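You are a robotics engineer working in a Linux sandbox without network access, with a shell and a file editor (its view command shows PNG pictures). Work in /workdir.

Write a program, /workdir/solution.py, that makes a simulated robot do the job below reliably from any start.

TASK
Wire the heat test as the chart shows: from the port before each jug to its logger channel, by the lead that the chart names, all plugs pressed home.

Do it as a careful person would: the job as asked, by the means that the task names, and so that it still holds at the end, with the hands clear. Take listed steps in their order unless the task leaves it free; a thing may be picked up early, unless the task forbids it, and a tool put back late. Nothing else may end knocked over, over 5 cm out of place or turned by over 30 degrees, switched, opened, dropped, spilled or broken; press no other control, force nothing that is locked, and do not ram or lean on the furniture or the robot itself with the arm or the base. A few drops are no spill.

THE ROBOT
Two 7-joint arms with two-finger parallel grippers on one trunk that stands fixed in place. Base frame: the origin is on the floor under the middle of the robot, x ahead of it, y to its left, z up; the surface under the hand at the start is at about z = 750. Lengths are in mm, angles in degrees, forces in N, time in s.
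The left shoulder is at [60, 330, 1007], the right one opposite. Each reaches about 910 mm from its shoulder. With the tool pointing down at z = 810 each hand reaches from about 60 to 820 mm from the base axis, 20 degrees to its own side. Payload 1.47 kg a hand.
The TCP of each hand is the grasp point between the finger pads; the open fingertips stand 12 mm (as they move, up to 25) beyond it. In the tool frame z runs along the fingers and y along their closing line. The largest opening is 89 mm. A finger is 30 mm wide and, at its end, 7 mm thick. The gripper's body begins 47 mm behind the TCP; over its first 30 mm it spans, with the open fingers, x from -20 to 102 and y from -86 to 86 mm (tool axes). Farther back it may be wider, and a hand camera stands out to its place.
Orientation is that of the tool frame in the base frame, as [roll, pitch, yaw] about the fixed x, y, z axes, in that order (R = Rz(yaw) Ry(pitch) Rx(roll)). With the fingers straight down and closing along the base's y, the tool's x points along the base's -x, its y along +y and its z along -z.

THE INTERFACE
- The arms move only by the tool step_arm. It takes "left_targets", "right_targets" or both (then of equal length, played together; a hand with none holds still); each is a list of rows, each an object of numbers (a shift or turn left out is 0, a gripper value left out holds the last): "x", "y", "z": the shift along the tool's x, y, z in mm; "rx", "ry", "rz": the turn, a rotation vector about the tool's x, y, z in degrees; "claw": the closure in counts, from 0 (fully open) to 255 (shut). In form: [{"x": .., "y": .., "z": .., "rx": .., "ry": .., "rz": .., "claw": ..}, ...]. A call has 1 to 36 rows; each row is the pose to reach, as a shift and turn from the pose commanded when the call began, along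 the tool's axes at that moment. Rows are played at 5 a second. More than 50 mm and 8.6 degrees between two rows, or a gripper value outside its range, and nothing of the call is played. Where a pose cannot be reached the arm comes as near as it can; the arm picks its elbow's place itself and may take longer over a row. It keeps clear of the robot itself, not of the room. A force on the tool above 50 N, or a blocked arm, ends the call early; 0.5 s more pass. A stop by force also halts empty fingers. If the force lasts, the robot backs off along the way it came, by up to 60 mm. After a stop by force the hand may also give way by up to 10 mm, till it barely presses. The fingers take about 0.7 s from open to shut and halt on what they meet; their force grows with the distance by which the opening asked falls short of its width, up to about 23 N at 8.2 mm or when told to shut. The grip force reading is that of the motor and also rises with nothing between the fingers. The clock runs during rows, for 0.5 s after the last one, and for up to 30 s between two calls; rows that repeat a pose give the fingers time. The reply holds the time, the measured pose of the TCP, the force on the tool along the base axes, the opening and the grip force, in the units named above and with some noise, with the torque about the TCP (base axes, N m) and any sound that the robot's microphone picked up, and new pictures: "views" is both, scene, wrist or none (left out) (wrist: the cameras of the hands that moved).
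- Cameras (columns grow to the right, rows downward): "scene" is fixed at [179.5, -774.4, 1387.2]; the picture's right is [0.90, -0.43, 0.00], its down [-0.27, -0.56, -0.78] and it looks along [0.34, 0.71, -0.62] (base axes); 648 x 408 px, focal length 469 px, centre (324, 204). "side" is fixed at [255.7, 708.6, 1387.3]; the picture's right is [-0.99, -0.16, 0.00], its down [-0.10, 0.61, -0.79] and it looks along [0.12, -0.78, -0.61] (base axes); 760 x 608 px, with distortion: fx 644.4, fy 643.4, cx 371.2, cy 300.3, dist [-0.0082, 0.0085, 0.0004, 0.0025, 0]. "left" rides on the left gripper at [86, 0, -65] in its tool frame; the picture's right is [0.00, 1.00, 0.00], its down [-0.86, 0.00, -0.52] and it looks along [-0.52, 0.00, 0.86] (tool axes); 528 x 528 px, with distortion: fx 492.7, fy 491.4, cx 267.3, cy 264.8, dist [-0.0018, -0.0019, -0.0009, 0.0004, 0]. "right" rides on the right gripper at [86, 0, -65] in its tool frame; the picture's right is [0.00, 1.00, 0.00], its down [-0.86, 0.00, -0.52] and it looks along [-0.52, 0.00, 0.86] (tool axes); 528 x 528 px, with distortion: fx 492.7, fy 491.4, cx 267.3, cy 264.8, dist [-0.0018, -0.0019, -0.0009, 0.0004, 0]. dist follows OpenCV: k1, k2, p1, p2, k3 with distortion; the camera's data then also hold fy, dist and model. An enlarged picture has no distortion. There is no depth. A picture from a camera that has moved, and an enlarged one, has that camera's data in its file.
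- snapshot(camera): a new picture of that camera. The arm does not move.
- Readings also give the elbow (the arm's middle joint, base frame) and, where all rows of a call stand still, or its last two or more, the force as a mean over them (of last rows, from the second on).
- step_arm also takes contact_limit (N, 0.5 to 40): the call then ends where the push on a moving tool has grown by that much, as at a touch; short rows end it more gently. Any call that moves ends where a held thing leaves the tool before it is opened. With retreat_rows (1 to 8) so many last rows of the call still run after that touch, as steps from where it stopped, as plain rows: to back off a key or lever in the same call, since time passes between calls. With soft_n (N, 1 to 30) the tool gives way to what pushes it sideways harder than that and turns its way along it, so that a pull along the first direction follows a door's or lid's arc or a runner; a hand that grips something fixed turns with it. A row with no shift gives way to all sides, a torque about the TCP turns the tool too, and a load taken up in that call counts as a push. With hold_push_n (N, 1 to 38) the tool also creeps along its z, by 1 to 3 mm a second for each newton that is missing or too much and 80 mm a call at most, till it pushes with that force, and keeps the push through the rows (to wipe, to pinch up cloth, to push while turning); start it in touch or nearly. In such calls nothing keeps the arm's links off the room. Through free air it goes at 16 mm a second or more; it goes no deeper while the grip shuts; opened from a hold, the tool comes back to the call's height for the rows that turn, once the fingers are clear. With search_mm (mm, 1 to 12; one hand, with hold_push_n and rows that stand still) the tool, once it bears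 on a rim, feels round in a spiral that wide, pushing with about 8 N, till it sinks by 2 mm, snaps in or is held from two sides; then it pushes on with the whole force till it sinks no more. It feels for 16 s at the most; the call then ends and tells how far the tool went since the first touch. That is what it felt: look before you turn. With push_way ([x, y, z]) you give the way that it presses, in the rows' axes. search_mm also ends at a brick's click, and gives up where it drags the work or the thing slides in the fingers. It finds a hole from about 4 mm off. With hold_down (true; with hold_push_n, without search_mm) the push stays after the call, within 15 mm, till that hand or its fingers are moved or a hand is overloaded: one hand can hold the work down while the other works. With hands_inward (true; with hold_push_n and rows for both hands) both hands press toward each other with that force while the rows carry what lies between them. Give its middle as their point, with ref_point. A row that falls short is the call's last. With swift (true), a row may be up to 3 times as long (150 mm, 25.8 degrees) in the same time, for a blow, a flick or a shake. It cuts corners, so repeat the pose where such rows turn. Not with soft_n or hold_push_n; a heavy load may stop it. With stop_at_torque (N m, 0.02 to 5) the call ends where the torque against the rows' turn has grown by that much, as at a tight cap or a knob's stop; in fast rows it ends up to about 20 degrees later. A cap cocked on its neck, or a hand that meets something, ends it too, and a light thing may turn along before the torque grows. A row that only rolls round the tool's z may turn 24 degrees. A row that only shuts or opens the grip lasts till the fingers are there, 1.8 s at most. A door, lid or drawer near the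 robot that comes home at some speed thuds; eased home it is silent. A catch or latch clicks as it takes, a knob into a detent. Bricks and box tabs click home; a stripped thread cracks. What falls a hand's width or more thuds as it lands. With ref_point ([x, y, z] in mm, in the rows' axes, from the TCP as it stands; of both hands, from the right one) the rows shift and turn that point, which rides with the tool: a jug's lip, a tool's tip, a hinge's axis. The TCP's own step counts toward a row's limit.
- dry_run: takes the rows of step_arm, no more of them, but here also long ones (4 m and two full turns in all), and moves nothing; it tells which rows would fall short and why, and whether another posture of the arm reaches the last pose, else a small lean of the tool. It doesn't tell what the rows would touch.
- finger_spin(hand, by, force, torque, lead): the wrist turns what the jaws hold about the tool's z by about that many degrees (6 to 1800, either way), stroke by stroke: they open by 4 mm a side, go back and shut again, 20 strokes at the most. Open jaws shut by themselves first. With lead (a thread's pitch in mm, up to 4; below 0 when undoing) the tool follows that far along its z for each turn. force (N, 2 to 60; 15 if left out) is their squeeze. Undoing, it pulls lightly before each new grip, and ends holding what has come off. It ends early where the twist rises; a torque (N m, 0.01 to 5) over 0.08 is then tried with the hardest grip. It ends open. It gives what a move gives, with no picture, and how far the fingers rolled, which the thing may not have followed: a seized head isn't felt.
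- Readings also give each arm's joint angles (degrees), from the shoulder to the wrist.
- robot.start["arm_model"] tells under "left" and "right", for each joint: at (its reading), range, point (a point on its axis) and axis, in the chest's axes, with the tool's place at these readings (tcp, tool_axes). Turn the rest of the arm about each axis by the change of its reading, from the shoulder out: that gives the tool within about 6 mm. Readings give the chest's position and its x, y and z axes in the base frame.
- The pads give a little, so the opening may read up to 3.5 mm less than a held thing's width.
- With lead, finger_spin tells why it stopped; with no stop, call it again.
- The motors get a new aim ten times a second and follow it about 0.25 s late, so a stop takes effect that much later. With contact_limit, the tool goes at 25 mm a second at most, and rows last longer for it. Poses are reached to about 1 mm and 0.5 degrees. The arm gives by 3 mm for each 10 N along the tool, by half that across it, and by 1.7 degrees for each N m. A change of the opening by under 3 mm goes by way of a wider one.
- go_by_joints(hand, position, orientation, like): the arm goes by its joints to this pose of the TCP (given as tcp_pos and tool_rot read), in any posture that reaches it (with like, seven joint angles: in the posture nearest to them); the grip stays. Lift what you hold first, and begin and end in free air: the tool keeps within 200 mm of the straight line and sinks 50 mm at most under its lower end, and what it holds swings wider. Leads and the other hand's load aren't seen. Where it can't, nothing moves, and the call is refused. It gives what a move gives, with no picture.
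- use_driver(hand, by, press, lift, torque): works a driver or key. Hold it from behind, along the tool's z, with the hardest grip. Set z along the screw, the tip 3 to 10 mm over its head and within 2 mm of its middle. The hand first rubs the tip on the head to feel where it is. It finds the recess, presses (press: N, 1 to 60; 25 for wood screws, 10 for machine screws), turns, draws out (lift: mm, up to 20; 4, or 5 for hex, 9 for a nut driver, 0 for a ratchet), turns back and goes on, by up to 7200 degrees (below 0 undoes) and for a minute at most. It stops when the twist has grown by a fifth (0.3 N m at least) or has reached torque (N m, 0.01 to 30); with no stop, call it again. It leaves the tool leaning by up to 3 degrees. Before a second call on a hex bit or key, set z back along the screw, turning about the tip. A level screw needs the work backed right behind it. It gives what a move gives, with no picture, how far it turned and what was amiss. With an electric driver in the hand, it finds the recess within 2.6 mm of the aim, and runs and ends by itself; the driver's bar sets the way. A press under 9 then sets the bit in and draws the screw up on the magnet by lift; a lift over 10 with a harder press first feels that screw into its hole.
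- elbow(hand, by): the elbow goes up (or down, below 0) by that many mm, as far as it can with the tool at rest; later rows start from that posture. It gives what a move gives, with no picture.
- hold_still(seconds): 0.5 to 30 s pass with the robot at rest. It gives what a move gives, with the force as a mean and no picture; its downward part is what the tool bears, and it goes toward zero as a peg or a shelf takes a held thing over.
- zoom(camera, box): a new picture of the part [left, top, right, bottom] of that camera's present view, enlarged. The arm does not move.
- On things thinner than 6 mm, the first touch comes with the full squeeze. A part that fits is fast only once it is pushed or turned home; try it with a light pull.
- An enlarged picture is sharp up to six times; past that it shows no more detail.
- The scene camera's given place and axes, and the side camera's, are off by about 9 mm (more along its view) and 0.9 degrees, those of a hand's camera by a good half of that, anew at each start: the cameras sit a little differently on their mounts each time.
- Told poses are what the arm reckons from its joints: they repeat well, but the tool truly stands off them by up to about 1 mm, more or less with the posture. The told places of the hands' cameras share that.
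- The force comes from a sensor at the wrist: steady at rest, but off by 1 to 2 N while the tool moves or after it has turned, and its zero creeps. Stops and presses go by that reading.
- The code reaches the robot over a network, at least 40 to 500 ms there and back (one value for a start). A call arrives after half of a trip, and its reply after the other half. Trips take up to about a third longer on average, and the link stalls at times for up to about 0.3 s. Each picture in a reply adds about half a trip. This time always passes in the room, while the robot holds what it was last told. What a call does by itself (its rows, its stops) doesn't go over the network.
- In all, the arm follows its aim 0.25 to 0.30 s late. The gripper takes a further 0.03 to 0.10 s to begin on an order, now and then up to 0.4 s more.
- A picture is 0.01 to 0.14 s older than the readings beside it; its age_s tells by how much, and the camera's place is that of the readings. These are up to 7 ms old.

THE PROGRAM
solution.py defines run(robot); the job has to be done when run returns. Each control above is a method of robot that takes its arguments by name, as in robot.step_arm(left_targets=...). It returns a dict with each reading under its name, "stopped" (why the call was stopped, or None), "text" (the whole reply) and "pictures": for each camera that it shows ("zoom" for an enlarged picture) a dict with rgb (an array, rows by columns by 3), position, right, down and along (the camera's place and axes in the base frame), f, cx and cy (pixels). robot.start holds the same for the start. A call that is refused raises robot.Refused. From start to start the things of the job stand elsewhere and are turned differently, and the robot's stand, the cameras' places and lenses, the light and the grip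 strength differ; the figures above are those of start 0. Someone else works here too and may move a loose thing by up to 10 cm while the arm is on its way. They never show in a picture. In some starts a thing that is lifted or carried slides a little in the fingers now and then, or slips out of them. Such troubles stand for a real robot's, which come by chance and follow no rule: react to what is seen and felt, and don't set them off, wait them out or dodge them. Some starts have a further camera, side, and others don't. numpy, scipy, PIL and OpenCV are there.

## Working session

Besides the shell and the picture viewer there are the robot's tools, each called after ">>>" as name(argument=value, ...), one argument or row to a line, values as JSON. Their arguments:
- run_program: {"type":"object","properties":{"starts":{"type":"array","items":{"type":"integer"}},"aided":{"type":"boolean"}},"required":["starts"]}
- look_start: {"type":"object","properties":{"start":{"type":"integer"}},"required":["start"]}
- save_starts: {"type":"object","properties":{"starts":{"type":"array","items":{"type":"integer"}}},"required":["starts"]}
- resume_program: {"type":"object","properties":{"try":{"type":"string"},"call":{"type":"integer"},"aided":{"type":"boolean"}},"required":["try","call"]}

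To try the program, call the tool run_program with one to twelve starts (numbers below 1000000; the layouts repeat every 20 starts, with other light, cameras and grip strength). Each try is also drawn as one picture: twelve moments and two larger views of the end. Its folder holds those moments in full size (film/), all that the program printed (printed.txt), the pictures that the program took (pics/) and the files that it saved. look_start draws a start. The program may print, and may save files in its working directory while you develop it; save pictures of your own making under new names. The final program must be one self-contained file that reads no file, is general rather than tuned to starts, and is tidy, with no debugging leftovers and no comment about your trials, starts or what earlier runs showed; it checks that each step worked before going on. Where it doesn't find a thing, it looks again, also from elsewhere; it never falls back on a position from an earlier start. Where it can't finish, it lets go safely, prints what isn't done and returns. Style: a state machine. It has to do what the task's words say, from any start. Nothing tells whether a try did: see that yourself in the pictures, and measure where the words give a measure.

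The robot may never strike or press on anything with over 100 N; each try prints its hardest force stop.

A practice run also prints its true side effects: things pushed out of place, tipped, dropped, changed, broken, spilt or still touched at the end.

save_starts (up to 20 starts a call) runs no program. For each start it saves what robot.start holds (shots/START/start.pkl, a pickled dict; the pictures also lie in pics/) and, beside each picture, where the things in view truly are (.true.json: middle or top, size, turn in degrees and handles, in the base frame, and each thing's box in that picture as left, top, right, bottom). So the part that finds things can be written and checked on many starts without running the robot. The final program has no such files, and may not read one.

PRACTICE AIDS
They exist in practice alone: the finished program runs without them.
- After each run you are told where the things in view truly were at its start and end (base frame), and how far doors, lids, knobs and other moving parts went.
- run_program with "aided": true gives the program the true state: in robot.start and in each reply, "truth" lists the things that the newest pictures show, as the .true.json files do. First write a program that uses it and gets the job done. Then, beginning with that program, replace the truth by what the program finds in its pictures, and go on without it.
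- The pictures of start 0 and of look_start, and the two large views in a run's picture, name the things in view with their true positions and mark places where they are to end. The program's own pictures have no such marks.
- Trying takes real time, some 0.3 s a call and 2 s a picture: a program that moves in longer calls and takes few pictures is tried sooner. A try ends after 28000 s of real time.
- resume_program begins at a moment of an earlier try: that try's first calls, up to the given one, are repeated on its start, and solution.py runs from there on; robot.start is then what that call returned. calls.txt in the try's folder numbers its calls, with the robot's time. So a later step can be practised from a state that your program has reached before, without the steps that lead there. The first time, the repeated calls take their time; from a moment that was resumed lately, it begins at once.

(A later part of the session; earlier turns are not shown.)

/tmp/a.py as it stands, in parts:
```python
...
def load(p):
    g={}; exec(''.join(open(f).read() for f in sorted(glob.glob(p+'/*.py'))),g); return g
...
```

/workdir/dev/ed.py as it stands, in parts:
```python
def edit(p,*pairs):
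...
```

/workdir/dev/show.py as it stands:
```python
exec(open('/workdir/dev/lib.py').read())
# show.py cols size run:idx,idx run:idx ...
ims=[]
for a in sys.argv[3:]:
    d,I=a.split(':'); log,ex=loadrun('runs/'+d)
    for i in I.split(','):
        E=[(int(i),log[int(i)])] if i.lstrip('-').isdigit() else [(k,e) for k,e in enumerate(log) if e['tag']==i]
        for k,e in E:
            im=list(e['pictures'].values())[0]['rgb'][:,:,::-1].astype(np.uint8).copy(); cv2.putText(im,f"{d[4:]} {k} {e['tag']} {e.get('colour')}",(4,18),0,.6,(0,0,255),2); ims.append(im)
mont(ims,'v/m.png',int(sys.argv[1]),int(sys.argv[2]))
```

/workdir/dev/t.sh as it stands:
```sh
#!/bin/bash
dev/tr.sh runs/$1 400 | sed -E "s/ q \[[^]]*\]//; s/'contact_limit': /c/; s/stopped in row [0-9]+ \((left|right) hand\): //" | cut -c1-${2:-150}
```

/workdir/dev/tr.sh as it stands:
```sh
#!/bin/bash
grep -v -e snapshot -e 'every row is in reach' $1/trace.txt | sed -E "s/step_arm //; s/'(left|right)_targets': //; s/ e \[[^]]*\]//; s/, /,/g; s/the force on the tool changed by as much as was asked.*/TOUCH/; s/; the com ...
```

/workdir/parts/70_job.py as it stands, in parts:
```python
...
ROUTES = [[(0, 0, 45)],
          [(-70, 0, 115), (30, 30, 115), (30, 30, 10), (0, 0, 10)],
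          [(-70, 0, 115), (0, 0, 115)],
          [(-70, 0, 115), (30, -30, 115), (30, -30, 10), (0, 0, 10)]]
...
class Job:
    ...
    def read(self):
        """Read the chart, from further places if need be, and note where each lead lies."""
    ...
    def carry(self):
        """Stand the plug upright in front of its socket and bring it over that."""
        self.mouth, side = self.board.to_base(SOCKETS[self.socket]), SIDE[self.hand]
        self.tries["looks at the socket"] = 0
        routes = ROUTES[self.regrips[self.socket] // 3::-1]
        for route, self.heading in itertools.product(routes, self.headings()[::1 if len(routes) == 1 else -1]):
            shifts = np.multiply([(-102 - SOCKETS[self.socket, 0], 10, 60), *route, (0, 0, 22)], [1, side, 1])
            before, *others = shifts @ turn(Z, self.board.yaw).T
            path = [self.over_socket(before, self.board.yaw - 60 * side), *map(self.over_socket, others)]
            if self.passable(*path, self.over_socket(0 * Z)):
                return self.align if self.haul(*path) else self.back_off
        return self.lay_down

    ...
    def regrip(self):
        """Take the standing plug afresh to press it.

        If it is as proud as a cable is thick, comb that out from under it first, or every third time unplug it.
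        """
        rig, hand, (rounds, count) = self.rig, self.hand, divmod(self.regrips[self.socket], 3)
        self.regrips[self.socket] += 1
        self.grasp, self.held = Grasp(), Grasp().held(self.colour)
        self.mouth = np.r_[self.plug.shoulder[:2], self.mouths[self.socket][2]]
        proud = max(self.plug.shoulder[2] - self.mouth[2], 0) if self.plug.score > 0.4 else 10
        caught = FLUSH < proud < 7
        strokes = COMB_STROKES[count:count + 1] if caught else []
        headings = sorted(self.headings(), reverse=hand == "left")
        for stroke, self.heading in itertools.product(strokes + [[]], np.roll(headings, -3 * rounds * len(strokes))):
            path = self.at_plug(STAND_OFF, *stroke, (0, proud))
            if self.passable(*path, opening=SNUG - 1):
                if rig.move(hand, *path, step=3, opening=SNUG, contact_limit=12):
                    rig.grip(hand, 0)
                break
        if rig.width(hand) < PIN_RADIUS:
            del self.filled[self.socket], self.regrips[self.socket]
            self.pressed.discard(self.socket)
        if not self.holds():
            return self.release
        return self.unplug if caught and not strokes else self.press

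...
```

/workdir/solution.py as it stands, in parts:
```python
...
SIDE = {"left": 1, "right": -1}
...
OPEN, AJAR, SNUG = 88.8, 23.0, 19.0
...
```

```bash
cd /workdir && python3 dev/show.py 4 400 "030_start113:0,1,2,3,4,5,6,7,8,9,10,11" && dev/t.sh 030_start113 150 | grep -v "right {4} t" | head -90
```

```text
== verify white right 4 
     fit white [ -0.3 -46.1  57.2] head -90 tilt 0.1 s 0.96 moved [-0.3 -0.8 -0.4] 
== regrip white right 4 
3 right {22,c12} t 457.5 [531.0,-8.4,859.7] [-179.9,45.2,170.0] F [0.1,-0.1,0.0] w 18.5 
4 right {9,c12} t 460.1 [547.3,-12.7,840.5] [-179.6,44.8,170.2] F [-0.2,-0.5,0.3] w 18.5 
5 right {1} t 461.3 [547.2,-12.4,840.8] [-179.6,44.8,170.2] F [0.2,0.7,0.3] w 14.7 
== unplug white right 4 
6 right {19,c32.0} t 465.9 [547.8,-11.9,877.7] [-179.9,44.9,170.0] F [0.1,-0.2,-0.2] w 14.7 ['heard: pop']
7 right {3,c12.0} t 468.3 [547.4,-12.7,913.8] [179.8,45.4,169.8] F [-0.3,0.0,-0.1] w 14.7 
== carry white right 4 
9 right {22,c12.0} t 478.0 [517.0,-21.9,983.1] [179.6,44.4,169.6] F [0.1,0.1,-0.1] w 14.7 
10 right {12,c12.0} t 487.9 [548.1,-11.5,890.9] [-179.6,45.3,170.2] F [-0.1,-0.2,-0.3] w 14.7 
== align white right 4 
11 go_by_joints left {} t 490.9 [504.6,217.3,1050.7] [-179.9,23.8,105.2] F [-0.2,-0.6,0.5] w 88.8 
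12 left {2} t 493.1 [505.3,215.2,1052.0] [-179.9,23.8,104.7] F [0.1,-0.3,-0.1] w 88.8 
13 zoom left {'box': [176,176,352,352]} 2.99 times; it has an f,cx and cy of its own pic 1
14 go_by_joints left {} t 495.1 [567.3,223.6,1051.6] [-179.8,23.9,89.9] F [-0.2,-0.3,0.2] w 88.8 
15 left {2} t 496.3 [566.7,225.2,1051.0] [179.7,23.8,89.9] F [-0.3,-0.6,0.2] w 88.8 
16 zoom left {'box': [176,176,352,352]} 2.99 times; it has an f,cx and cy of its own pic 2
17 go_by_joints left REFUSED it found no way there; nothing moved
18 go_by_joints left {} t 499.2 [362.8,651.8,1052.2] [-179.9,-20.8,120.0] F [-0.5,-0.6,-0.3] w 88.8 
     fit white [  0.6 -45.2 106.7] head -173 tilt 0.5 s 0.55 moved [-0.7  0.6 -0.1] 
     mouth [-0.3  0.4 -0.7] held [-8.6  0.4 20.2] 44.1
== enter white right 4 
20 right {4,c6} t 501.5 [546.7,-10.4,871.8] [-179.7,45.8,170.0] F [0.0,0.1,-0.1] w 14.7 
21 right {9,c11} t 504.1 [546.3,-11.3,859.7] [-179.7,46.1,170.4] F [-0.9,-2.4,-0.1] w 14.7 
== press white right 4 
== release white right 4 
39 right {1} t 533.6 [546.2,-12.5,839.7] [179.3,47.3,169.5] F [-0.2,-1.6,-0.6] w 20.4 
== verify white right 4 
     fit white [ -0.8 -44.1  57.8] head 90 tilt 0.0 s 0.84 moved [-0.5  0.5  0.5] 
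== regrip white right 4 
43 right {22,c12} t 541.7 [538.1,-26.4,854.4] [179.6,45.1,-156.5] F [0.0,0.2,0.3] w 18.5 
44 right {6,c12} t 543.7 [548.4,-22.2,841.2] [-179.7,45.0,-156.0] F [0.0,0.0,-0.1] w 18.5 
45 right {1} t 545.0 [548.6,-22.5,841.6] [-179.7,45.0,-156.1] F [0.5,-0.6,0.3] w 14.7 
== press white right 4 
== release white right 4 
63 right {1} t 574.6 [548.8,-23.0,837.3] [-179.9,46.5,-156.1] F [0.0,-0.5,-0.4] w 20.4 
== verify white right 4 
     fit white [  0.  -45.2  57.8] head -90 tilt 0.0 s 0.93 moved [ 0.3 -0.6  0.4] 
== regrip white right 4 
67 right {22,c12} t 582.3 [545.5,-15.9,851.7] [179.9,45.2,-174.9] F [0.1,0.3,0.0] w 18.9 
68 right {22,c12} t 587.5 [569.9,-15.7,835.9] [-179.9,45.1,-175.3] F [3.3,0.2,4.3] w 18.9 
69 right {16,c12} t 591.6 [545.8,-15.9,838.8] [-179.8,44.7,-174.7] F [-0.3,0.0,-0.2] w 18.9 
70 right {1} t 592.8 [545.9,-16.3,838.9] [-179.8,44.7,-174.8] F [-0.2,-0.7,0.2] w 14.7 
== press white right 4 
== release white right 4 
88 right {1} t 623.1 [546.4,-17.3,837.2] [179.6,46.4,-175.3] F [-0.1,0.0,-0.1] w 20.8 
== verify white right 4 
     fit white [ -0.2 -45.3  57.6] head 90 tilt 0.1 s 0.98 moved [ 0.  -0.6  0.3] 
== regrip white right 4 
92 right {22,c12} t 630.6 [543.1,-9.7,845.2] [-180.0,45.0,169.7] F [0.0,0.0,0.0] w 18.9 
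93 right {2,c12} t 631.9 [545.4,-10.6,842.9] [179.7,45.1,170.2] F [-6.1,-1.9,4.7] w 18.5 
94 right {1} t 633.1 [547.0,-11.1,842.7] [179.6,45.2,170.2] F [-3.7,-0.9,3.6] w 14.7 
== unplug white right 4 
95 right {18,c32.0} t 637.5 [547.7,-11.3,875.8] [-179.9,45.1,170.0] F [-0.2,0.0,-0.2] w 14.7 
96 right {3,c12.0} t 640.0 [548.0,-10.0,913.1] [-179.6,44.7,169.7] F [0.0,0.3,-0.4] w 14.7 
== carry white right 4 
98 right {21,c12.0} t 654.5 [559.4,-34.1,889.7] [179.9,45.1,-115.2] F [-0.2,0.0,0.1] w 14.7 
== align white right 4 
99 go_by_joints left {} t 657.1 [350.3,86.2,1051.6] [179.8,23.9,154.9] F [-0.3,-0.6,0.2] w 88.8 
100 left {2} t 658.4 [350.4,86.6,1051.5] [179.9,23.9,154.9] F [-0.4,-0.7,0.0] w 88.8 
101 zoom left {'box': [176,176,352,352]} 2.99 times; it has an f,cx and cy of its own pic 7
102 go_by_joints left {} t 660.3 [384.2,139.3,1051.0] [-179.9,24.0,139.9] F [-0.2,-0.6,-0.2] w 88.8 
103 left {2} t 661.5 [383.8,138.8,1052.1] [179.6,23.6,139.8] F [0.0,-0.2,0.0] w 88.8 
104 zoom left {'box': [176,176,352,352]} 2.99 times; it has an f,cx and cy of its own pic 8
105 go_by_joints left {} t 667.7 [361.5,10.3,1082.6] [-179.9,15.9,172.8] F [-0.9,-0.7,-0.5] w 88.8 
106 left {2} t 668.9 [361.8,10.8,1082.1] [-179.8,15.9,172.9] F [-0.4,-0.5,-0.2] w 88.8 
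107 zoom left {'box': [176,176,352,352]} 2.99 times; it has an f,cx and cy of its own pic 9
108 left {2} t 670.7 [361.5,10.5,1162.3] [-180.0,15.7,172.9] F [-0.3,-0.6,0.0] w 88.8 
109 go_by_joints left {} t 675.5 [363.8,651.1,1131.8] [179.9,-21.3,120.1] F [-0.1,-0.3,0.0] w 88.8 
110 left {2} t 677.0 [362.9,651.1,1052.4] [-179.9,-21.0,119.9] F [-0.4,0.0,0.0] w 88.8 
     fit white [  1.3 -45.3 103.9] head -107 tilt 3.4 s 0.56 moved [-0.8 -0.7 -2. ] 
     mouth [ 0.3 -0.4 -0.5] held [-7.9  0.6 22.3] 41.5
== enter white right 4 
112 right {4,c6} t 679.3 [559.8,-36.3,874.1] [179.6,48.4,-115.1] F [-0.1,-0.1,-0.1] w 14.7 
113 right {10,c11} t 682.1 [558.6,-35.6,860.2] [178.9,48.7,-115.6] F [-1.5,0.0,0.1] w 14.7 
== press white right 4 
== release white right 4 
124 right {1} t 699.6 [558.2,-35.4,837.7] [179.8,49.8,-115.5] F [-0.1,0.0,0.7] w 20.8 
== verify white right 4 
     fit white [  0.8 -45.9  54.6] head -90 tilt 0.1 s 1.04 moved [ 0.5 -0.5 -3. ] 
```

View /workdir/v/m.png

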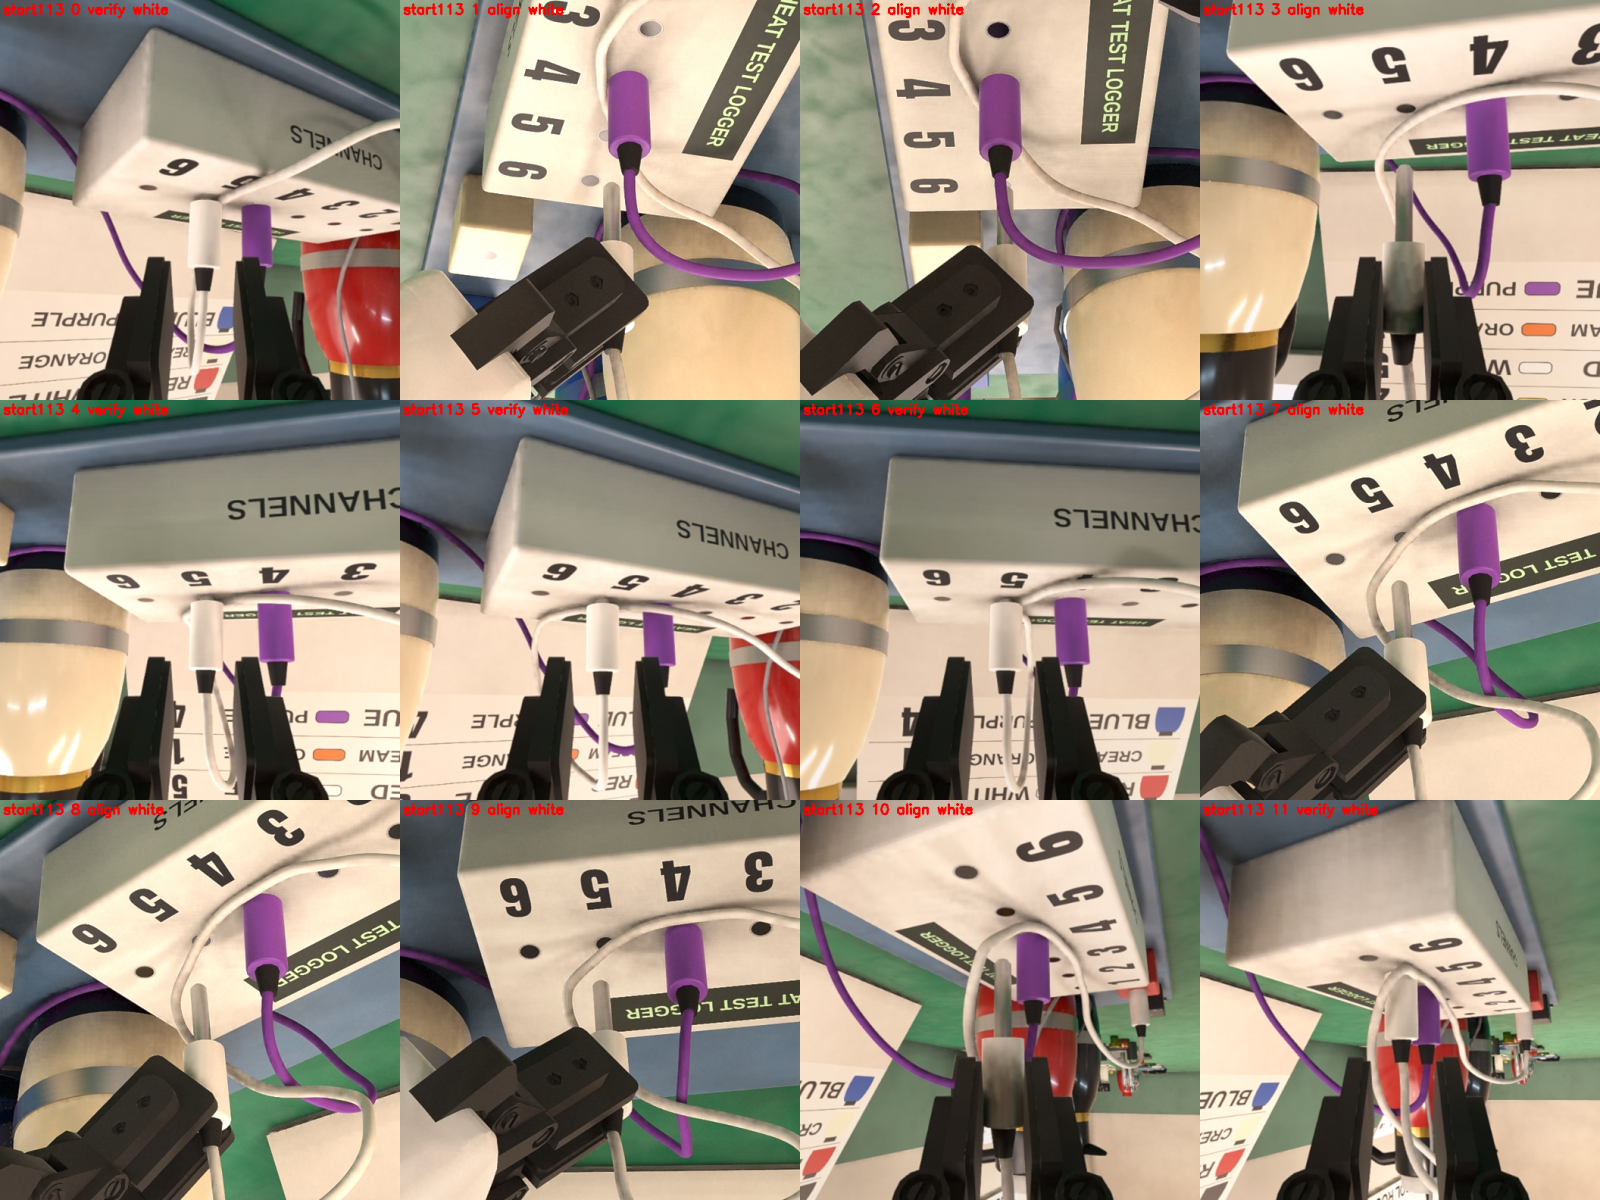

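```bash
cd /workdir && python3 - <<'E'
exec(open('dev/ed.py').read())
edit('parts/70_job.py',
('''        routes = ROUTES[self.regrips[self.socket] // 3::-1]
        for route, self.heading in itertools.product(routes, self.headings()[::1 if len(routes) == 1 else -1]):
''','''        rounds = self.regrips[self.socket] // 3
        headings = sorted(self.headings(), key=lambda heading: heading * side) if rounds else self.headings()
        for route, self.heading in itertools.product(ROUTES[rounds::-1], headings):
'''),
('''sorted(self.headings(), reverse=hand == "left")''','''sorted(self.headings(), key=lambda heading: -heading * SIDE[hand])'''),
('opening=SNUG - 1):','opening=SNUG - 3):'))
E
cat parts/*.py dev/tap.py > solution.py
```

```text
(no output)
```

>>> run_program(
  starts=[111,113,71,73,91,93,65,68,85,88,67,77],
)

```text
start 111: the program ran to its end; ended at 914 s after 536 calls; force stops 0; side effects: none; picture: runs/031_start111/film.png
truly, at the start (base frame, mm): yellow lead middle [430.0, 53.0, 753.0]; yellow plug middle [440.0, 337.0, 757.0], turned 179.0 degrees; yellow plug middle [427.0, -232.0, 757.0], turned 7.0 degrees; white lead middle [413.0, -54.0, 753.0]; white plug middle [427.0, 228.0, 757.0], turned 0.0 degrees; white plug middle [387.0, -336.0, 757.0], turned 175.0 degrees; orange lead middle [468.0, -37.0, 753.0]; orange plug middle [470.0, 248.0, 757.0], turned 0.0 degrees; orange plug middle [461.0, -322.0, 757.0], turned 179.0 degrees; purple lead middle [524.0, -9.0, 753.0]; purple plug middle [527.0, 276.0, 757.0], turned -1.0 degrees; purple plug middle [516.0, -294.0, 757.0], turned 178.0 degrees
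truly, at the end (base frame, mm): yellow lead middle [625.0, 105.0, 849.0]; yellow plug middle [589.0, 255.0, 793.0], turned 45.0 degrees; yellow plug middle [617.0, 25.0, 809.0], turned 81.0 degrees; white lead middle [581.0, 0.0, 819.0]; white plug middle [589.0, 145.0, 793.0], turned -25.0 degrees; white plug middle [617.0, -65.0, 809.0], turned -176.0 degrees; orange lead middle [566.0, -38.0, 803.0]; orange plug middle [617.0, 55.0, 809.0], turned -41.0 degrees; orange plug middle [589.0, -185.0, 793.0], turned 149.0 degrees; purple lead middle [657.0, -153.0, 816.0]; purple plug middle [617.0, -35.0, 809.0], turned -18.0 degrees; purple plug middle [589.0, -295.0, 793.0], turned 149.0 degrees; brass guide bush middle [690.0, 660.0, 763.0], turned -90.0 degrees; grey spacer middle [670.0, 790.0, 772.0], turned -90.0 degrees
survey calibrate read choose 
purple close_in plan aim pinch lift carry align enter align enter press release verify withdraw choose 
purple OK; white OK; white OK; orange OK; orange close_in plan aim pinch back_off choose 
orange OK; yellow close_in plan aim pinch lift lay_down choose 
yellow close_in plan aim pinch lift lay_down choose 
yellow OK; yellow close_in plan aim pinch lift carry align enter align enter press release verify withdraw choose inspect finish | t 913.7 calls 536 pics 82 {'rip': 3, 'snap': 8} -0.3/1.06 0.0/1.12 -0.4/0.93 0.5/0.87 -0.5/1.16 -0.4/0.94 0.9/1.13 -0.3/1.01

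start 113: the program ran to its end; ended at 729 s after 387 calls; force stops 0; side effects: none; picture: runs/031_start113/film.png
truly, at the start (base frame, mm): yellow lead middle [346.0, 74.0, 753.0]; yellow plug middle [346.0, 359.0, 757.0], turned 0.0 degrees; yellow plug middle [342.0, -211.0, 757.0], turned 179.0 degrees; white lead middle [387.0, 11.0, 753.0]; white plug middle [381.0, 296.0, 757.0], turned 1.0 degrees; white plug middle [388.0, -274.0, 757.0], turned -180.0 degrees; orange lead middle [422.0, 73.0, 753.0]; orange plug middle [416.0, 358.0, 757.0], turned 1.0 degrees; orange plug middle [424.0, -212.0, 757.0], turned -180.0 degrees; purple lead middle [475.0, 48.0, 753.0]; purple plug middle [481.0, 333.0, 757.0], turned -1.0 degrees; purple plug middle [465.0, -237.0, 757.0], turned 178.0 degrees
truly, at the end (base frame, mm): yellow lead middle [535.0, 166.0, 821.0]; yellow plug middle [539.0, 305.0, 793.0], turned -23.0 degrees; yellow plug middle [567.0, 75.0, 809.0], turned -174.0 degrees; white lead middle [531.0, 61.0, 813.0]; white plug middle [539.0, 195.0, 793.0], turned -23.0 degrees; white plug middle [567.0, -15.0, 809.0], turned 169.0 degrees; orange lead middle [585.0, 10.0, 855.0]; orange plug middle [567.0, 105.0, 809.0], turned 12.0 degrees; orange plug middle [539.0, -135.0, 793.0], turned 149.0 degrees; purple lead middle [607.0, -104.0, 815.0]; purple plug middle [567.0, 15.0, 809.0], turned -17.0 degrees; purple plug middle [539.0, -245.0, 793.0], turned 151.0 degrees; brass guide bush middle [640.0, 710.0, 763.0], turned -90.0 degrees; grey spacer middle [620.0, 840.0, 772.0], turned -90.0 degrees; brass guide bush middle [700.0, 710.0, 763.0], turned -90.0 degrees
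survey calibrate read choose 
purple OK; purple OK; white OK; white OK; orange OK; orange OK; yellow OK; yellow OK inspect finish | t 729.0 calls 387 pics 60 {'rip': 4, 'snap': 8} 0.1/1.08 0.3/1.14 0.3/1.03 0.1/0.94 0.2/1.17 0.5/1.10 0.6/1.25 -0.1/1.15

start 71: the program ran to its end; ended at 665 s after 389 calls; force stops 0; side effects: none; picture: runs/031_start71/film.png
truly, at the start (base frame, mm): yellow lead middle [430.0, 53.0, 753.0]; yellow plug middle [440.0, 337.0, 757.0], turned 179.0 degrees; yellow plug middle [427.0, -232.0, 757.0], turned 7.0 degrees; white lead middle [413.0, -54.0, 753.0]; white plug middle [427.0, 228.0, 757.0], turned 0.0 degrees; white plug middle [387.0, -336.0, 757.0], turned 175.0 degrees; orange lead middle [468.0, -37.0, 753.0]; orange plug middle [470.0, 248.0, 757.0], turned 0.0 degrees; orange plug middle [461.0, -322.0, 757.0], turned 179.0 degrees; purple lead middle [524.0, -9.0, 753.0]; purple plug middle [527.0, 276.0, 757.0], turned -1.0 degrees; purple plug middle [516.0, -294.0, 757.0], turned 178.0 degrees
truly, at the end (base frame, mm): yellow lead middle [572.0, 96.0, 804.0]; yellow plug middle [589.0, 255.0, 793.0], turned 121.0 degrees; yellow plug middle [617.0, 25.0, 809.0], turned 59.0 degrees; white lead middle [567.0, 3.0, 805.0]; white plug middle [589.0, 145.0, 793.0], turned -24.0 degrees; white plug middle [617.0, -65.0, 809.0], turned -175.0 degrees; orange lead middle [580.0, -39.0, 807.0]; orange plug middle [617.0, 55.0, 809.0], turned -28.0 degrees; orange plug middle [589.0, -185.0, 793.0], turned 149.0 degrees; purple lead middle [656.0, -154.0, 815.0]; purple plug middle [617.0, -35.0, 809.0], turned -20.0 degrees; purple plug middle [589.0, -295.0, 793.0], turned 146.0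 degrees; brass guide bush middle [690.0, 660.0, 763.0], turned -90.0 degrees; grey spacer middle [670.0, 790.0, 772.0], turned -90.0 degrees
survey calibrate read choose 
purple OK; purple OK; white OK; white OK; orange OK; orange OK; yellow OK; yellow OK inspect finish | t 664.8 calls 389 pics 61 {'rip': 3, 'snap': 8} -0.3/1.05 -0.2/1.21 0.4/1.00 -0.1/0.97 -0.6/1.16 -0.6/1.02 0.6/1.28 0.5/0.96

start 73: the program ran to its end; ended at 882 s after 489 calls; force stops 0; side effects: none; picture: runs/031_start73/film.png
truly, at the start (base frame, mm): yellow lead middle [346.0, 74.0, 753.0]; yellow plug middle [346.0, 359.0, 757.0], turned 0.0 degrees; yellow plug middle [342.0, -211.0, 757.0], turned 179.0 degrees; white lead middle [387.0, 11.0, 753.0]; white plug middle [381.0, 296.0, 757.0], turned 1.0 degrees; white plug middle [388.0, -274.0, 757.0], turned -180.0 degrees; orange lead middle [422.0, 73.0, 753.0]; orange plug middle [416.0, 358.0, 757.0], turned 1.0 degrees; orange plug middle [424.0, -212.0, 757.0], turned -180.0 degrees; purple lead middle [475.0, 48.0, 753.0]; purple plug middle [481.0, 333.0, 757.0], turned -1.0 degrees; purple plug middle [465.0, -237.0, 757.0], turned 178.0 degrees
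truly, at the end (base frame, mm): yellow lead middle [538.0, 165.0, 821.0]; yellow plug middle [539.0, 305.0, 793.0], turned -25.0 degrees; yellow plug middle [567.0, 75.0, 809.0], turned -175.0 degrees; white lead middle [583.0, 45.0, 835.0]; white plug middle [539.0, 195.0, 793.0], turned -24.0 degrees; white plug middle [567.0, -15.0, 809.0], turned -162.0 degrees; orange lead middle [588.0, 9.0, 848.0]; orange plug middle [567.0, 105.0, 809.0], turned 1.0 degrees; orange plug middle [539.0, -135.0, 793.0], turned 149.0 degrees; purple lead middle [607.0, -102.0, 813.0]; purple plug middle [567.0, 15.0, 809.0], turned -17.0 degrees; purple plug middle [539.0, -245.0, 793.0], turned 149.0 degrees; brass guide bush middle [640.0, 710.0, 763.0], turned -90.0 degrees; grey spacer middle [620.0, 840.0, 772.0], turned -90.0 degrees; brass guide bush middle [700.0, 710.0, 763.0], turned -90.0 degrees
survey calibrate read choose 
purple OK; purple OK; white OK; white close_in plan aim pinch lift carry align enter press release verify regrip press release verify regrip press release verify regrip unplug carry align enter press release verify withdraw choose 
orange OK; orange OK; yellow OK; yellow OK inspect finish | t 882.4 calls 489 pics 68 {'rip': 3, 'snap': 8} -1.0/1.10 -0.1/1.17 -0.4/0.80 3.3/0.93 3.5/0.82 3.1/0.85 0.2/0.88 0.2/1.13 -0.8/1.13 0.7/1.23 0.4/1.11

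start 91: the program ran to its end; ended at 1270 s after 709 calls; force stops 0; side effects: none; picture: runs/031_start91/film.png
truly, at the start (base frame, mm): yellow lead middle [430.0, 53.0, 753.0]; yellow plug middle [440.0, 337.0, 757.0], turned 179.0 degrees; yellow plug middle [427.0, -232.0, 757.0], turned 7.0 degrees; white lead middle [413.0, -54.0, 753.0]; white plug middle [427.0, 228.0, 757.0], turned 0.0 degrees; white plug middle [387.0, -336.0, 757.0], turned 175.0 degrees; orange lead middle [468.0, -37.0, 753.0]; orange plug middle [470.0, 248.0, 757.0], turned 0.0 degrees; orange plug middle [461.0, -322.0, 757.0], turned 179.0 degrees; purple lead middle [524.0, -9.0, 753.0]; purple plug middle [527.0, 276.0, 757.0], turned -1.0 degrees; purple plug middle [516.0, -294.0, 757.0], turned 178.0 degrees
truly, at the end (base frame, mm): yellow lead middle [571.0, 94.0, 803.0]; yellow plug middle [589.0, 255.0, 793.0], turned 136.0 degrees; yellow plug middle [617.0, 25.0, 813.0], turned -20.0 degrees; white lead middle [571.0, 4.0, 806.0]; white plug middle [589.0, 145.0, 793.0], turned -26.0 degrees; white plug middle [617.0, -65.0, 809.0], turned -167.0 degrees; orange lead middle [577.0, -29.0, 806.0]; orange plug middle [617.0, 55.0, 809.0], turned -37.0 degrees; orange plug middle [589.0, -185.0, 793.0], turned 150.0 degrees; purple lead middle [657.0, -148.0, 805.0]; purple plug middle [617.0, -35.0, 809.0], turned -16.0 degrees; purple plug middle [589.0, -295.0, 793.0], turned 149.0 degrees; brass guide bush middle [690.0, 660.0, 763.0], turned -90.0 degrees; grey spacer middle [670.0, 790.0, 772.0], turned -90.0 degrees
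Not done: the yellow lead is not home in channel 2.
survey calibrate read choose 
purple OK; purple OK; white OK; white OK; orange OK; orange OK; yellow OK; yellow close_in plan aim pinch lift carry align enter press release verify regrip release verify regrip press release verify regrip unplug carry align enter press release verify regrip press release verify regrip release verify regrip unplug carry lay_down choose 
yellow close_in plan aim pinch lift carry align enter press release verify regrip release verify regrip release verify regrip unplug carry lay_down choose 
yellow close_in plan aim pinch lift carry align enter press release verify regrip release verify regrip release verify withdraw choose inspect finish | t 1269.6 calls 709 pics 86 {'rip': 3, 'snap': 7} -0.5/1.13 -0.5/1.19 -0.5/0.69 -0.1/0.93 -0.9/1.19 0.1/1.03 0.8/1.21 3.0/1.13 4.2/0.87 2.9/0.91 3.1/0.89 3.1/0.88 2.9/0.88 4.0/1.15 4.5/0.84 4.5/0.84 3.7/0.90 4.0/0.94 4.5/0.84

start 93: the program ran to its end; ended at 1021 s after 499 calls; force stops 0; side effects: none; picture: runs/031_start93/film.png
truly, at the start (base frame, mm): yellow lead middle [346.0, 74.0, 753.0]; yellow plug middle [346.0, 359.0, 757.0], turned 0.0 degrees; yellow plug middle [342.0, -211.0, 757.0], turned 179.0 degrees; white lead middle [387.0, 11.0, 753.0]; white plug middle [381.0, 296.0, 757.0], turned 1.0 degrees; white plug middle [388.0, -274.0, 757.0], turned -180.0 degrees; orange lead middle [422.0, 73.0, 753.0]; orange plug middle [416.0, 358.0, 757.0], turned 1.0 degrees; orange plug middle [424.0, -212.0, 757.0], turned -180.0 degrees; purple lead middle [475.0, 48.0, 753.0]; purple plug middle [481.0, 333.0, 757.0], turned -1.0 degrees; purple plug middle [465.0, -237.0, 757.0], turned 178.0 degrees
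truly, at the end (base frame, mm): yellow lead middle [538.0, 165.0, 822.0]; yellow plug middle [539.0, 305.0, 793.0], turned -24.0 degrees; yellow plug middle [567.0, 75.0, 809.0], turned -177.0 degrees; white lead middle [584.0, 44.0, 836.0]; white plug middle [539.0, 195.0, 793.0], turned -24.0 degrees; white plug middle [567.0, -15.0, 812.0], turned -163.0 degrees; orange lead middle [588.0, 10.0, 847.0]; orange plug middle [567.0, 105.0, 809.0], turned 14.0 degrees; orange plug middle [539.0, -135.0, 793.0], turned 147.0 degrees; purple lead middle [607.0, -103.0, 812.0]; purple plug middle [567.0, 15.0, 809.0], turned -42.0 degrees; purple plug middle [539.0, -245.0, 793.0], turned 149.0 degrees; brass guide bush middle [640.0, 710.0, 763.0], turned -90.0 degrees; grey spacer middle [620.0, 840.0, 772.0], turned -90.0 degrees; brass guide bush middle [700.0, 710.0, 763.0], turned -90.0 degrees
survey calibrate read choose 
purple OK; purple close_in plan aim pinch lift lay_down choose 
purple OK; white OK; white close_in plan aim pinch lift carry align enter press release verify regrip press release verify regrip press release verify regrip unplug carry align enter press release verify withdraw choose 
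orange OK; orange OK; yellow OK; yellow OK inspect finish | t 1021.1 calls 499 pics 71 {'rip': 3, 'snap': 9} -0.7/1.16 -0.8/1.18 -0.6/0.76 2.7/1.06 2.8/1.06 2.7/1.00 1.3/1.10 -0.7/1.18 -0.4/1.09 0.1/1.22 0.3/1.11

start 65: the program ran to its end; ended at 1356 s after 649 calls; force stops 0; side effects: none; picture: runs/031_start65/film.png
truly, at the start (base frame, mm): yellow lead middle [322.0, 109.0, 753.0]; yellow plug middle [381.0, 387.0, 757.0], turned -11.0 degrees; yellow plug middle [259.0, -169.0, 757.0], turned 172.0 degrees; white lead middle [285.0, -11.0, 753.0]; white plug middle [271.0, 272.0, 757.0], turned 3.0 degrees; white plug middle [291.0, -293.0, 757.0], turned 175.0 degrees; orange lead middle [336.0, 7.0, 753.0]; orange plug middle [324.0, 289.0, 757.0], turned 5.0 degrees; orange plug middle [331.0, -278.0, 757.0], turned 180.0 degrees; purple lead middle [384.0, -15.0, 753.0]; purple plug middle [375.0, 270.0, 757.0], turned 2.0 degrees; purple plug middle [388.0, -300.0, 757.0], turned -179.0 degrees
truly, at the end (base frame, mm): yellow lead middle [443.0, 97.0, 834.0]; yellow plug middle [439.0, 255.0, 793.0], turned -79.0 degrees; yellow plug middle [467.0, 25.0, 813.0], turned 96.0 degrees; white lead middle [413.0, -1.0, 802.0]; white plug middle [439.0, 145.0, 793.0], turned -22.0 degrees; white plug middle [467.0, -65.0, 809.0], turned -156.0 degrees; orange lead middle [422.0, -38.0, 806.0]; orange plug middle [467.0, 55.0, 809.0], turned -10.0 degrees; orange plug middle [439.0, -185.0, 793.0], turned 152.0 degrees; purple lead middle [508.0, -142.0, 809.0]; purple plug middle [467.0, -35.0, 809.0], turned -16.0 degrees; purple plug middle [439.0, -295.0, 793.0], turned 178.0 degrees
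Not done: the yellow lead is not home in channel 2.
survey calibrate read choose 
purple OK; purple OK; white OK; white OK; orange OK; orange OK; yellow OK; yellow close_in plan aim pinch lift carry align enter press release verify regrip release verify regrip press release verify regrip unplug carry align enter align enter press release verify regrip release verify regrip release verify regrip unplug carry align enter align enter press release verify regrip release verify regrip release verify regrip unplug carry align enter align back_off lay_down choose 
yellow close_in plan aim pinch lift carry align enter align enter press release verify regrip release verify regrip release verify withdraw choose inspect finish | t 1355.6 calls 649 pics 93 {'rip': 4, 'snap': 7} -0.2/1.10 -0.5/1.19 0.3/0.81 -0.1/0.92 -0.2/1.14 -0.9/0.91 0.1/1.26 2.5/1.08 2.8/0.82 2.4/0.87 2.6/1.07 3.5/0.88 3.6/0.89 3.2/1.05 3.1/0.86 3.6/0.91 3.6/0.90 3.5/0.74 3.6/0.74

start 68: the program ran to its end; ended at 1660 s after 1007 calls; force stops 0; side effects: none; picture: runs/031_start68/film.png
truly, at the start (base frame, mm): yellow lead middle [249.0, 58.0, 753.0]; yellow plug middle [236.0, 342.0, 757.0], turned 4.0 degrees; yellow plug middle [262.0, -227.0, 758.0], turned -10.0 degrees; white lead middle [258.0, -46.0, 754.0]; white plug middle [271.0, 238.0, 757.0], turned -2.0 degrees; white plug middle [240.0, -330.0, 757.0], turned 176.0 degrees; orange lead middle [323.0, 53.0, 753.0]; orange plug middle [307.0, 338.0, 757.0], turned 3.0 degrees; orange plug middle [334.0, -231.0, 757.0], turned -178.0 degrees; purple lead middle [374.0, -37.0, 753.0]; purple plug middle [357.0, 247.0, 757.0], turned 3.0 degrees; purple plug middle [386.0, -322.0, 757.0], turned -178.0 degrees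; wiring chart middle [774.0, -109.0, 926.0], turned -90.0 degrees
truly, at the end (base frame, mm): yellow lead middle [451.0, 70.0, 835.0]; yellow plug middle [439.0, 255.0, 793.0], turned -95.0 degrees; yellow plug middle [467.0, 25.0, 809.0], turned -101.0 degrees; white lead middle [409.0, 2.0, 805.0]; white plug middle [439.0, 145.0, 793.0], turned -23.0 degrees; white plug middle [467.0, -65.0, 809.0], turned -174.0 degrees; orange lead middle [442.0, -69.0, 814.0]; orange plug middle [467.0, 55.0, 809.0], turned -23.0 degrees; orange plug middle [439.0, -185.0, 793.0], turned -157.0 degrees; purple lead middle [508.0, -149.0, 817.0]; purple plug middle [467.0, -35.0, 809.0], turned -16.0 degrees; purple plug middle [439.0, -295.0, 793.0], turned 163.0 degrees; brass guide bush middle [540.0, 660.0, 763.0], turned -90.0 degrees; grey spacer middle [520.0, 790.0, 772.0], turned -90.0 degrees; brass guide bush middle [600.0, 660.0, 763.0], turned -90.0 degrees; grey spacer middle [595.0, 790.0, 772.0], turned -90.0 degrees
survey calibrate read choose 
purple OK; purple OK; white OK; white OK; orange close_in plan aim pinch lift lay_down choose 
orange close_in choose 
orange close_in choose 
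orange OK; orange close_in choose 
orange close_in choose 
orange close_in choose 
orange close_in choose 
orange close_in choose 
yellow OK; yellow OK; orange close_in choose 
orange close_in choose 
orange close_in choose 
orange close_in plan aim choose 
orange close_in choose 
orange close_in plan aim choose 
orange close_in plan aim choose 
orange close_in plan aim choose 
orange close_in plan aim choose 
orange close_in plan aim pinch drag back_off choose 
orange close_in choose 
orange close_in plan aim choose 
orange close_in choose 
orange close_in choose 
orange close_in choose 
orange close_in choose 
orange close_in plan aim pinch lift lay_down choose 
orange OK inspect finish | t 1660.2 calls 1007 pics 212 {'rip': 3, 'snap': 8} -0.0/1.17 -0.5/1.21 -0.4/0.78 -0.1/0.95 -1.4/1.05 0.1/1.23 -0.3/1.13 -0.2/1.19

start 85: the program ran to its end; ended at 653 s after 398 calls; force stops 0; side effects: none; picture: runs/031_start85/film.png
truly, at the start (base frame, mm): yellow lead middle [322.0, 109.0, 753.0]; yellow plug middle [381.0, 387.0, 757.0], turned -11.0 degrees; yellow plug middle [259.0, -169.0, 757.0], turned 172.0 degrees; white lead middle [285.0, -11.0, 753.0]; white plug middle [271.0, 272.0, 757.0], turned 3.0 degrees; white plug middle [290.0, -293.0, 757.0], turned 175.0 degrees; orange lead middle [336.0, 6.0, 753.0]; orange plug middle [324.0, 289.0, 757.0], turned 5.0 degrees; orange plug middle [331.0, -278.0, 757.0], turned 180.0 degrees; purple lead middle [384.0, -15.0, 753.0]; purple plug middle [375.0, 270.0, 757.0], turned 2.0 degrees; purple plug middle [388.0, -300.0, 757.0], turned -179.0 degrees
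truly, at the end (base frame, mm): yellow lead middle [471.0, 105.0, 849.0]; yellow plug middle [439.0, 255.0, 793.0], turned -77.0 degrees; yellow plug middle [467.0, 25.0, 809.0], turned -120.0 degrees; white lead middle [421.0, -3.0, 806.0]; white plug middle [439.0, 145.0, 793.0], turned -26.0 degrees; white plug middle [467.0, -65.0, 809.0], turned -158.0 degrees; orange lead middle [430.0, -34.0, 813.0]; orange plug middle [467.0, 55.0, 809.0], turned -23.0 degrees; orange plug middle [439.0, -185.0, 793.0], turned 148.0 degrees; purple lead middle [508.0, -147.0, 818.0]; purple plug middle [467.0, -35.0, 809.0], turned -18.0 degrees; purple plug middle [439.0, -295.0, 793.0], turned 175.0 degrees; brass guide bush middle [540.0, 660.0, 763.0], turned -90.0 degrees; grey spacer middle [520.0, 790.0, 772.0], turned -90.0 degrees; brass guide bush middle [600.0, 660.0, 763.0], turned -90.0 degrees; grey spacer middle [595.0, 790.0, 772.0], turned -90.0 degrees
survey calibrate read choose 
purple OK; purple OK; white OK; white OK; orange OK; orange OK; yellow OK; yellow OK inspect finish | t 653.0 calls 398 pics 63 {'rip': 4, 'snap': 8} 0.4/1.12 0.7/1.10 -0.0/0.69 0.5/0.88 -0.6/1.15 -0.5/1.05 0.6/1.19 0.8/0.93

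start 88: the program ran to its end; ended at 752 s after 414 calls; force stops 0; side effects: none; picture: runs/031_start88/film.png
truly, at the start (base frame, mm): yellow lead middle [249.0, 58.0, 753.0]; yellow plug middle [236.0, 342.0, 757.0], turned 4.0 degrees; yellow plug middle [262.0, -227.0, 758.0], turned -10.0 degrees; white lead middle [258.0, -46.0, 754.0]; white plug middle [271.0, 238.0, 757.0], turned -2.0 degrees; white plug middle [240.0, -330.0, 757.0], turned 176.0 degrees; orange lead middle [323.0, 53.0, 753.0]; orange plug middle [307.0, 338.0, 757.0], turned 3.0 degrees; orange plug middle [334.0, -231.0, 757.0], turned -178.0 degrees; purple lead middle [374.0, -37.0, 753.0]; purple plug middle [357.0, 247.0, 757.0], turned 3.0 degrees; purple plug middle [386.0, -322.0, 757.0], turned -178.0 degrees; wiring chart middle [774.0, -109.0, 926.0], turned -90.0 degrees
truly, at the end (base frame, mm): yellow lead middle [435.0, 78.0, 819.0]; yellow plug middle [439.0, 255.0, 793.0], turned -23.0 degrees; yellow plug middle [467.0, 25.0, 809.0], turned -171.0 degrees; white lead middle [404.0, 19.0, 802.0]; white plug middle [439.0, 145.0, 793.0], turned -23.0 degrees; white plug middle [467.0, -65.0, 809.0], turned -172.0 degrees; orange lead middle [440.0, -33.0, 813.0]; orange plug middle [467.0, 55.0, 809.0], turned -22.0 degrees; orange plug middle [439.0, -185.0, 793.0], turned 151.0 degrees; purple lead middle [507.0, -149.0, 817.0]; purple plug middle [467.0, -35.0, 809.0], turned -17.0 degrees; purple plug middle [439.0, -295.0, 793.0], turned 164.0 degrees; grey spacer middle [520.0, 790.0, 772.0], turned -90.0 degrees; grey spacer middle [595.0, 790.0, 772.0], turned -90.0 degrees; black thumb nut middle [660.0, 665.0, 757.0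], turned -90.0 degrees
survey calibrate read choose 
purple OK; purple OK; white OK; white OK; orange close_in plan aim pinch lift lay_down choose 
orange OK; orange OK; yellow OK; yellow OK inspect finish | t 752.2 calls 414 pics 65 {'rip': 3, 'snap': 8} 0.1/1.10 -0.3/1.12 -0.7/1.07 0.2/0.97 -0.3/1.18 0.7/0.91 0.8/1.23 -0.0/1.13

start 67: the program ran to its end; ended at 685 s after 406 calls; force stops 0; side effects: none; picture: runs/031_start67/film.png
truly, at the start (base frame, mm): yellow lead middle [310.0, 211.0, 753.0]; yellow plug middle [347.0, 493.0, 757.0], turned -9.0 degrees; yellow plug middle [259.0, -70.0, 757.0], turned 172.0 degrees; white lead middle [311.0, 53.0, 754.0]; white plug middle [290.0, 333.0, 757.0], turned 15.0 degrees; white plug middle [297.0, -231.0, 757.0], turned -180.0 degrees; orange lead middle [332.0, 88.0, 753.0]; orange plug middle [302.0, 367.0, 758.0], turned -150.0 degrees; orange plug middle [332.0, -197.0, 757.0], turned 0.0 degrees; purple lead middle [378.0, 111.0, 753.0]; purple plug middle [373.0, 396.0, 757.0], turned 1.0 degrees; purple plug middle [377.0, -174.0, 757.0], turned 180.0 degrees; wiring chart middle [798.0, 179.0, 926.0], turned -98.0 degrees
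truly, at the end (base frame, mm): yellow lead middle [436.0, 216.0, 822.0]; yellow plug middle [439.0, 355.0, 793.0], turned -22.0 degrees; yellow plug middle [467.0, 125.0, 809.0], turned -173.0 degrees; white lead middle [447.0, 101.0, 822.0]; white plug middle [439.0, 245.0, 793.0], turned -23.0 degrees; white plug middle [467.0, 35.0, 809.0], turned 168.0 degrees; orange lead middle [487.0, 57.0, 849.0]; orange plug middle [467.0, 155.0, 809.0], turned -3.0 degrees; orange plug middle [439.0, -85.0, 793.0], turned 169.0 degrees; purple lead middle [507.0, -50.0, 818.0]; purple plug middle [467.0, 65.0, 809.0], turned 19.0 degrees; purple plug middle [439.0, -195.0, 793.0], turned 115.0 degrees; brass guide bush middle [540.0, 760.0, 763.0], turned -90.0 degrees; brass guide bush middle [600.0, 760.0, 763.0], turned -90.0 degrees; grey spacer middle [520.0, 890.0, 772.0], turned -90.0 degrees; black thumb nut middle [660.0, 765.0, 757.0], turned -90.0 degrees
survey calibrate read choose 
purple close_in plan aim pinch lift lay_down choose 
purple OK; purple OK; white OK; white OK; orange OK; orange OK; yellow OK; yellow OK inspect finish | t 684.9 calls 406 pics 63 {'rip': 3, 'snap': 8} -0.3/1.01 0.5/1.02 -0.2/0.82 -0.2/1.09 0.1/1.17 -0.2/0.95 -0.6/1.07 0.3/1.14

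start 77: the program ran to its end; ended at 744 s after 457 calls; force stops 0; side effects: none; picture: runs/031_start77/film.png
truly, at the start (base frame, mm): yellow lead middle [254.0, -48.0, 753.0]; yellow plug middle [241.0, 237.0, 757.0], turned 3.0 degrees; yellow plug middle [262.0, -333.0, 757.0], turned -178.0 degrees; white lead middle [288.0, -165.0, 753.0]; white plug middle [289.0, 120.0, 757.0], turned 0.0 degrees; white plug middle [283.0, -450.0, 757.0], turned 179.0 degrees; orange lead middle [339.0, -1.0, 753.0]; orange plug middle [344.0, 284.0, 757.0], turned -1.0 degrees; orange plug middle [329.0, -286.0, 757.0], turned 178.0 degrees; purple lead middle [353.0, -162.0, 753.0]; purple plug middle [372.0, 122.0, 757.0], turned -4.0 degrees; purple plug middle [329.0, -446.0, 757.0], turned 175.0 degrees; wiring chart middle [781.0, -131.0, 926.0], turned -92.0 degrees
truly, at the end (base frame, mm): yellow lead middle [429.0, 18.0, 818.0]; yellow plug middle [439.0, 155.0, 793.0], turned -22.0 degrees; yellow plug middle [467.0, -75.0, 809.0], turned -173.0 degrees; white lead middle [442.0, -98.0, 821.0]; white plug middle [439.0, 45.0, 793.0], turned -21.0 degrees; white plug middle [467.0, -165.0, 809.0], turned 169.0 degrees; orange lead middle [484.0, -139.0, 855.0]; orange plug middle [467.0, -45.0, 809.0], turned -5.0 degrees; orange plug middle [439.0, -285.0, 793.0], turned -180.0 degrees; purple lead middle [507.0, -250.0, 816.0]; purple plug middle [467.0, -135.0, 809.0], turned -20.0 degrees; purple plug middle [439.0, -395.0, 793.0], turned 169.0 degrees; brass guide bush middle [540.0, 560.0, 763.0], turned -90.0 degrees; brass guide bush middle [600.0, 560.0, 763.0], turned -90.0 degrees
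survey calibrate read choose 
purple OK; purple OK; white OK; white OK; orange OK; orange close_in choose 
orange close_in choose 
orange close_in choose 
orange close_in choose 
orange close_in choose 
orange close_in plan choose 
yellow OK; yellow OK; orange OK inspect finish | t 743.8 calls 457 pics 77 {'rip': 4, 'snap': 8} -0.6/1.08 -0.4/1.20 -0.6/0.77 -0.0/0.92 0.0/1.11 -0.5/1.23 0.1/1.10 -0.2/0.97
```

```bash
cd /workdir && cat > dev/idx.py <<'E'
import pickle,sys,itertools
log,ex=pickle.load(open('runs/'+sys.argv[1]+'/log.pkl','rb'))
a=int(sys.argv[2]) if len(sys.argv)>2 else 0
print(' '.join(f"{k}:{e['tag'][:3]}{(e['colour'] or '-')[0].upper()}" for k,e in enumerate(log) if k>=a))
E
python3 dev/idx.py 031_start91 44; python3 dev/idx.py 031_start65 44;  python3 dev/idx.py 031_start93 30
```

```text
44:aimO 45:aliO 46:aliO 47:verO 48:finY 49:cloY 50:aimY 51:aliY 52:aliY 53:verY 54:finY 55:cloY 56:aimY 57:aliY 58:aliY 59:verY 60:verY 61:verY 62:aliY 63:aliY 64:verY 65:verY 66:verY 67:finY 68:cloY 69:aimY 70:aliY 71:aliY 72:aliY 73:verY 74:verY 75:verY 76:finY 77:cloY 78:aimY 79:aliY 80:aliY 81:verY 82:verY 83:verY 84:insY 85:insY
44:aliO 45:verO 46:finY 47:cloY 48:aimY 49:aliY 50:aliY 51:verY 52:finY 53:cloY 54:aimY 55:aliY 56:aliY 57:aliY 58:aliY 59:verY 60:verY 61:verY 62:aliY 63:aliY 64:aliY 65:aliY 66:aliY 67:verY 68:verY 69:verY 70:aliY 71:aliY 72:aliY 73:aliY 74:verY 75:verY 76:verY 77:aliY 78:aliY 79:aliY 80:aliY 81:finY 82:cloY 83:aimY 84:aliY 85:aliY 86:aliY 87:aliY 88:verY 89:verY 90:verY 91:insY 92:insY
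30:aliW 31:verW 32:finW 33:cloW 34:aimW 35:aliW 36:aliW 37:verW 38:verW 39:verW 40:aliW 41:aliW 42:verW 43:finO 44:cloO 45:aimO 46:aliO 47:aliO 48:aliO 49:verO 50:finO 51:cloO 52:aimO 53:aliO 54:aliO 55:verO 56:finY 57:cloY 58:aimY 59:aliY 60:aliY 61:verY 62:finY 63:cloY 64:aimY 65:aliY 66:aliY 67:aliY 68:verY 69:insY 70:insY
```

```bash
cd /workdir && python3 dev/show.py 5 380 "031_start91:47,57,58,59,60,62,63,64,70,72,73,79,80,81,85"
```

```text
(no output)
```

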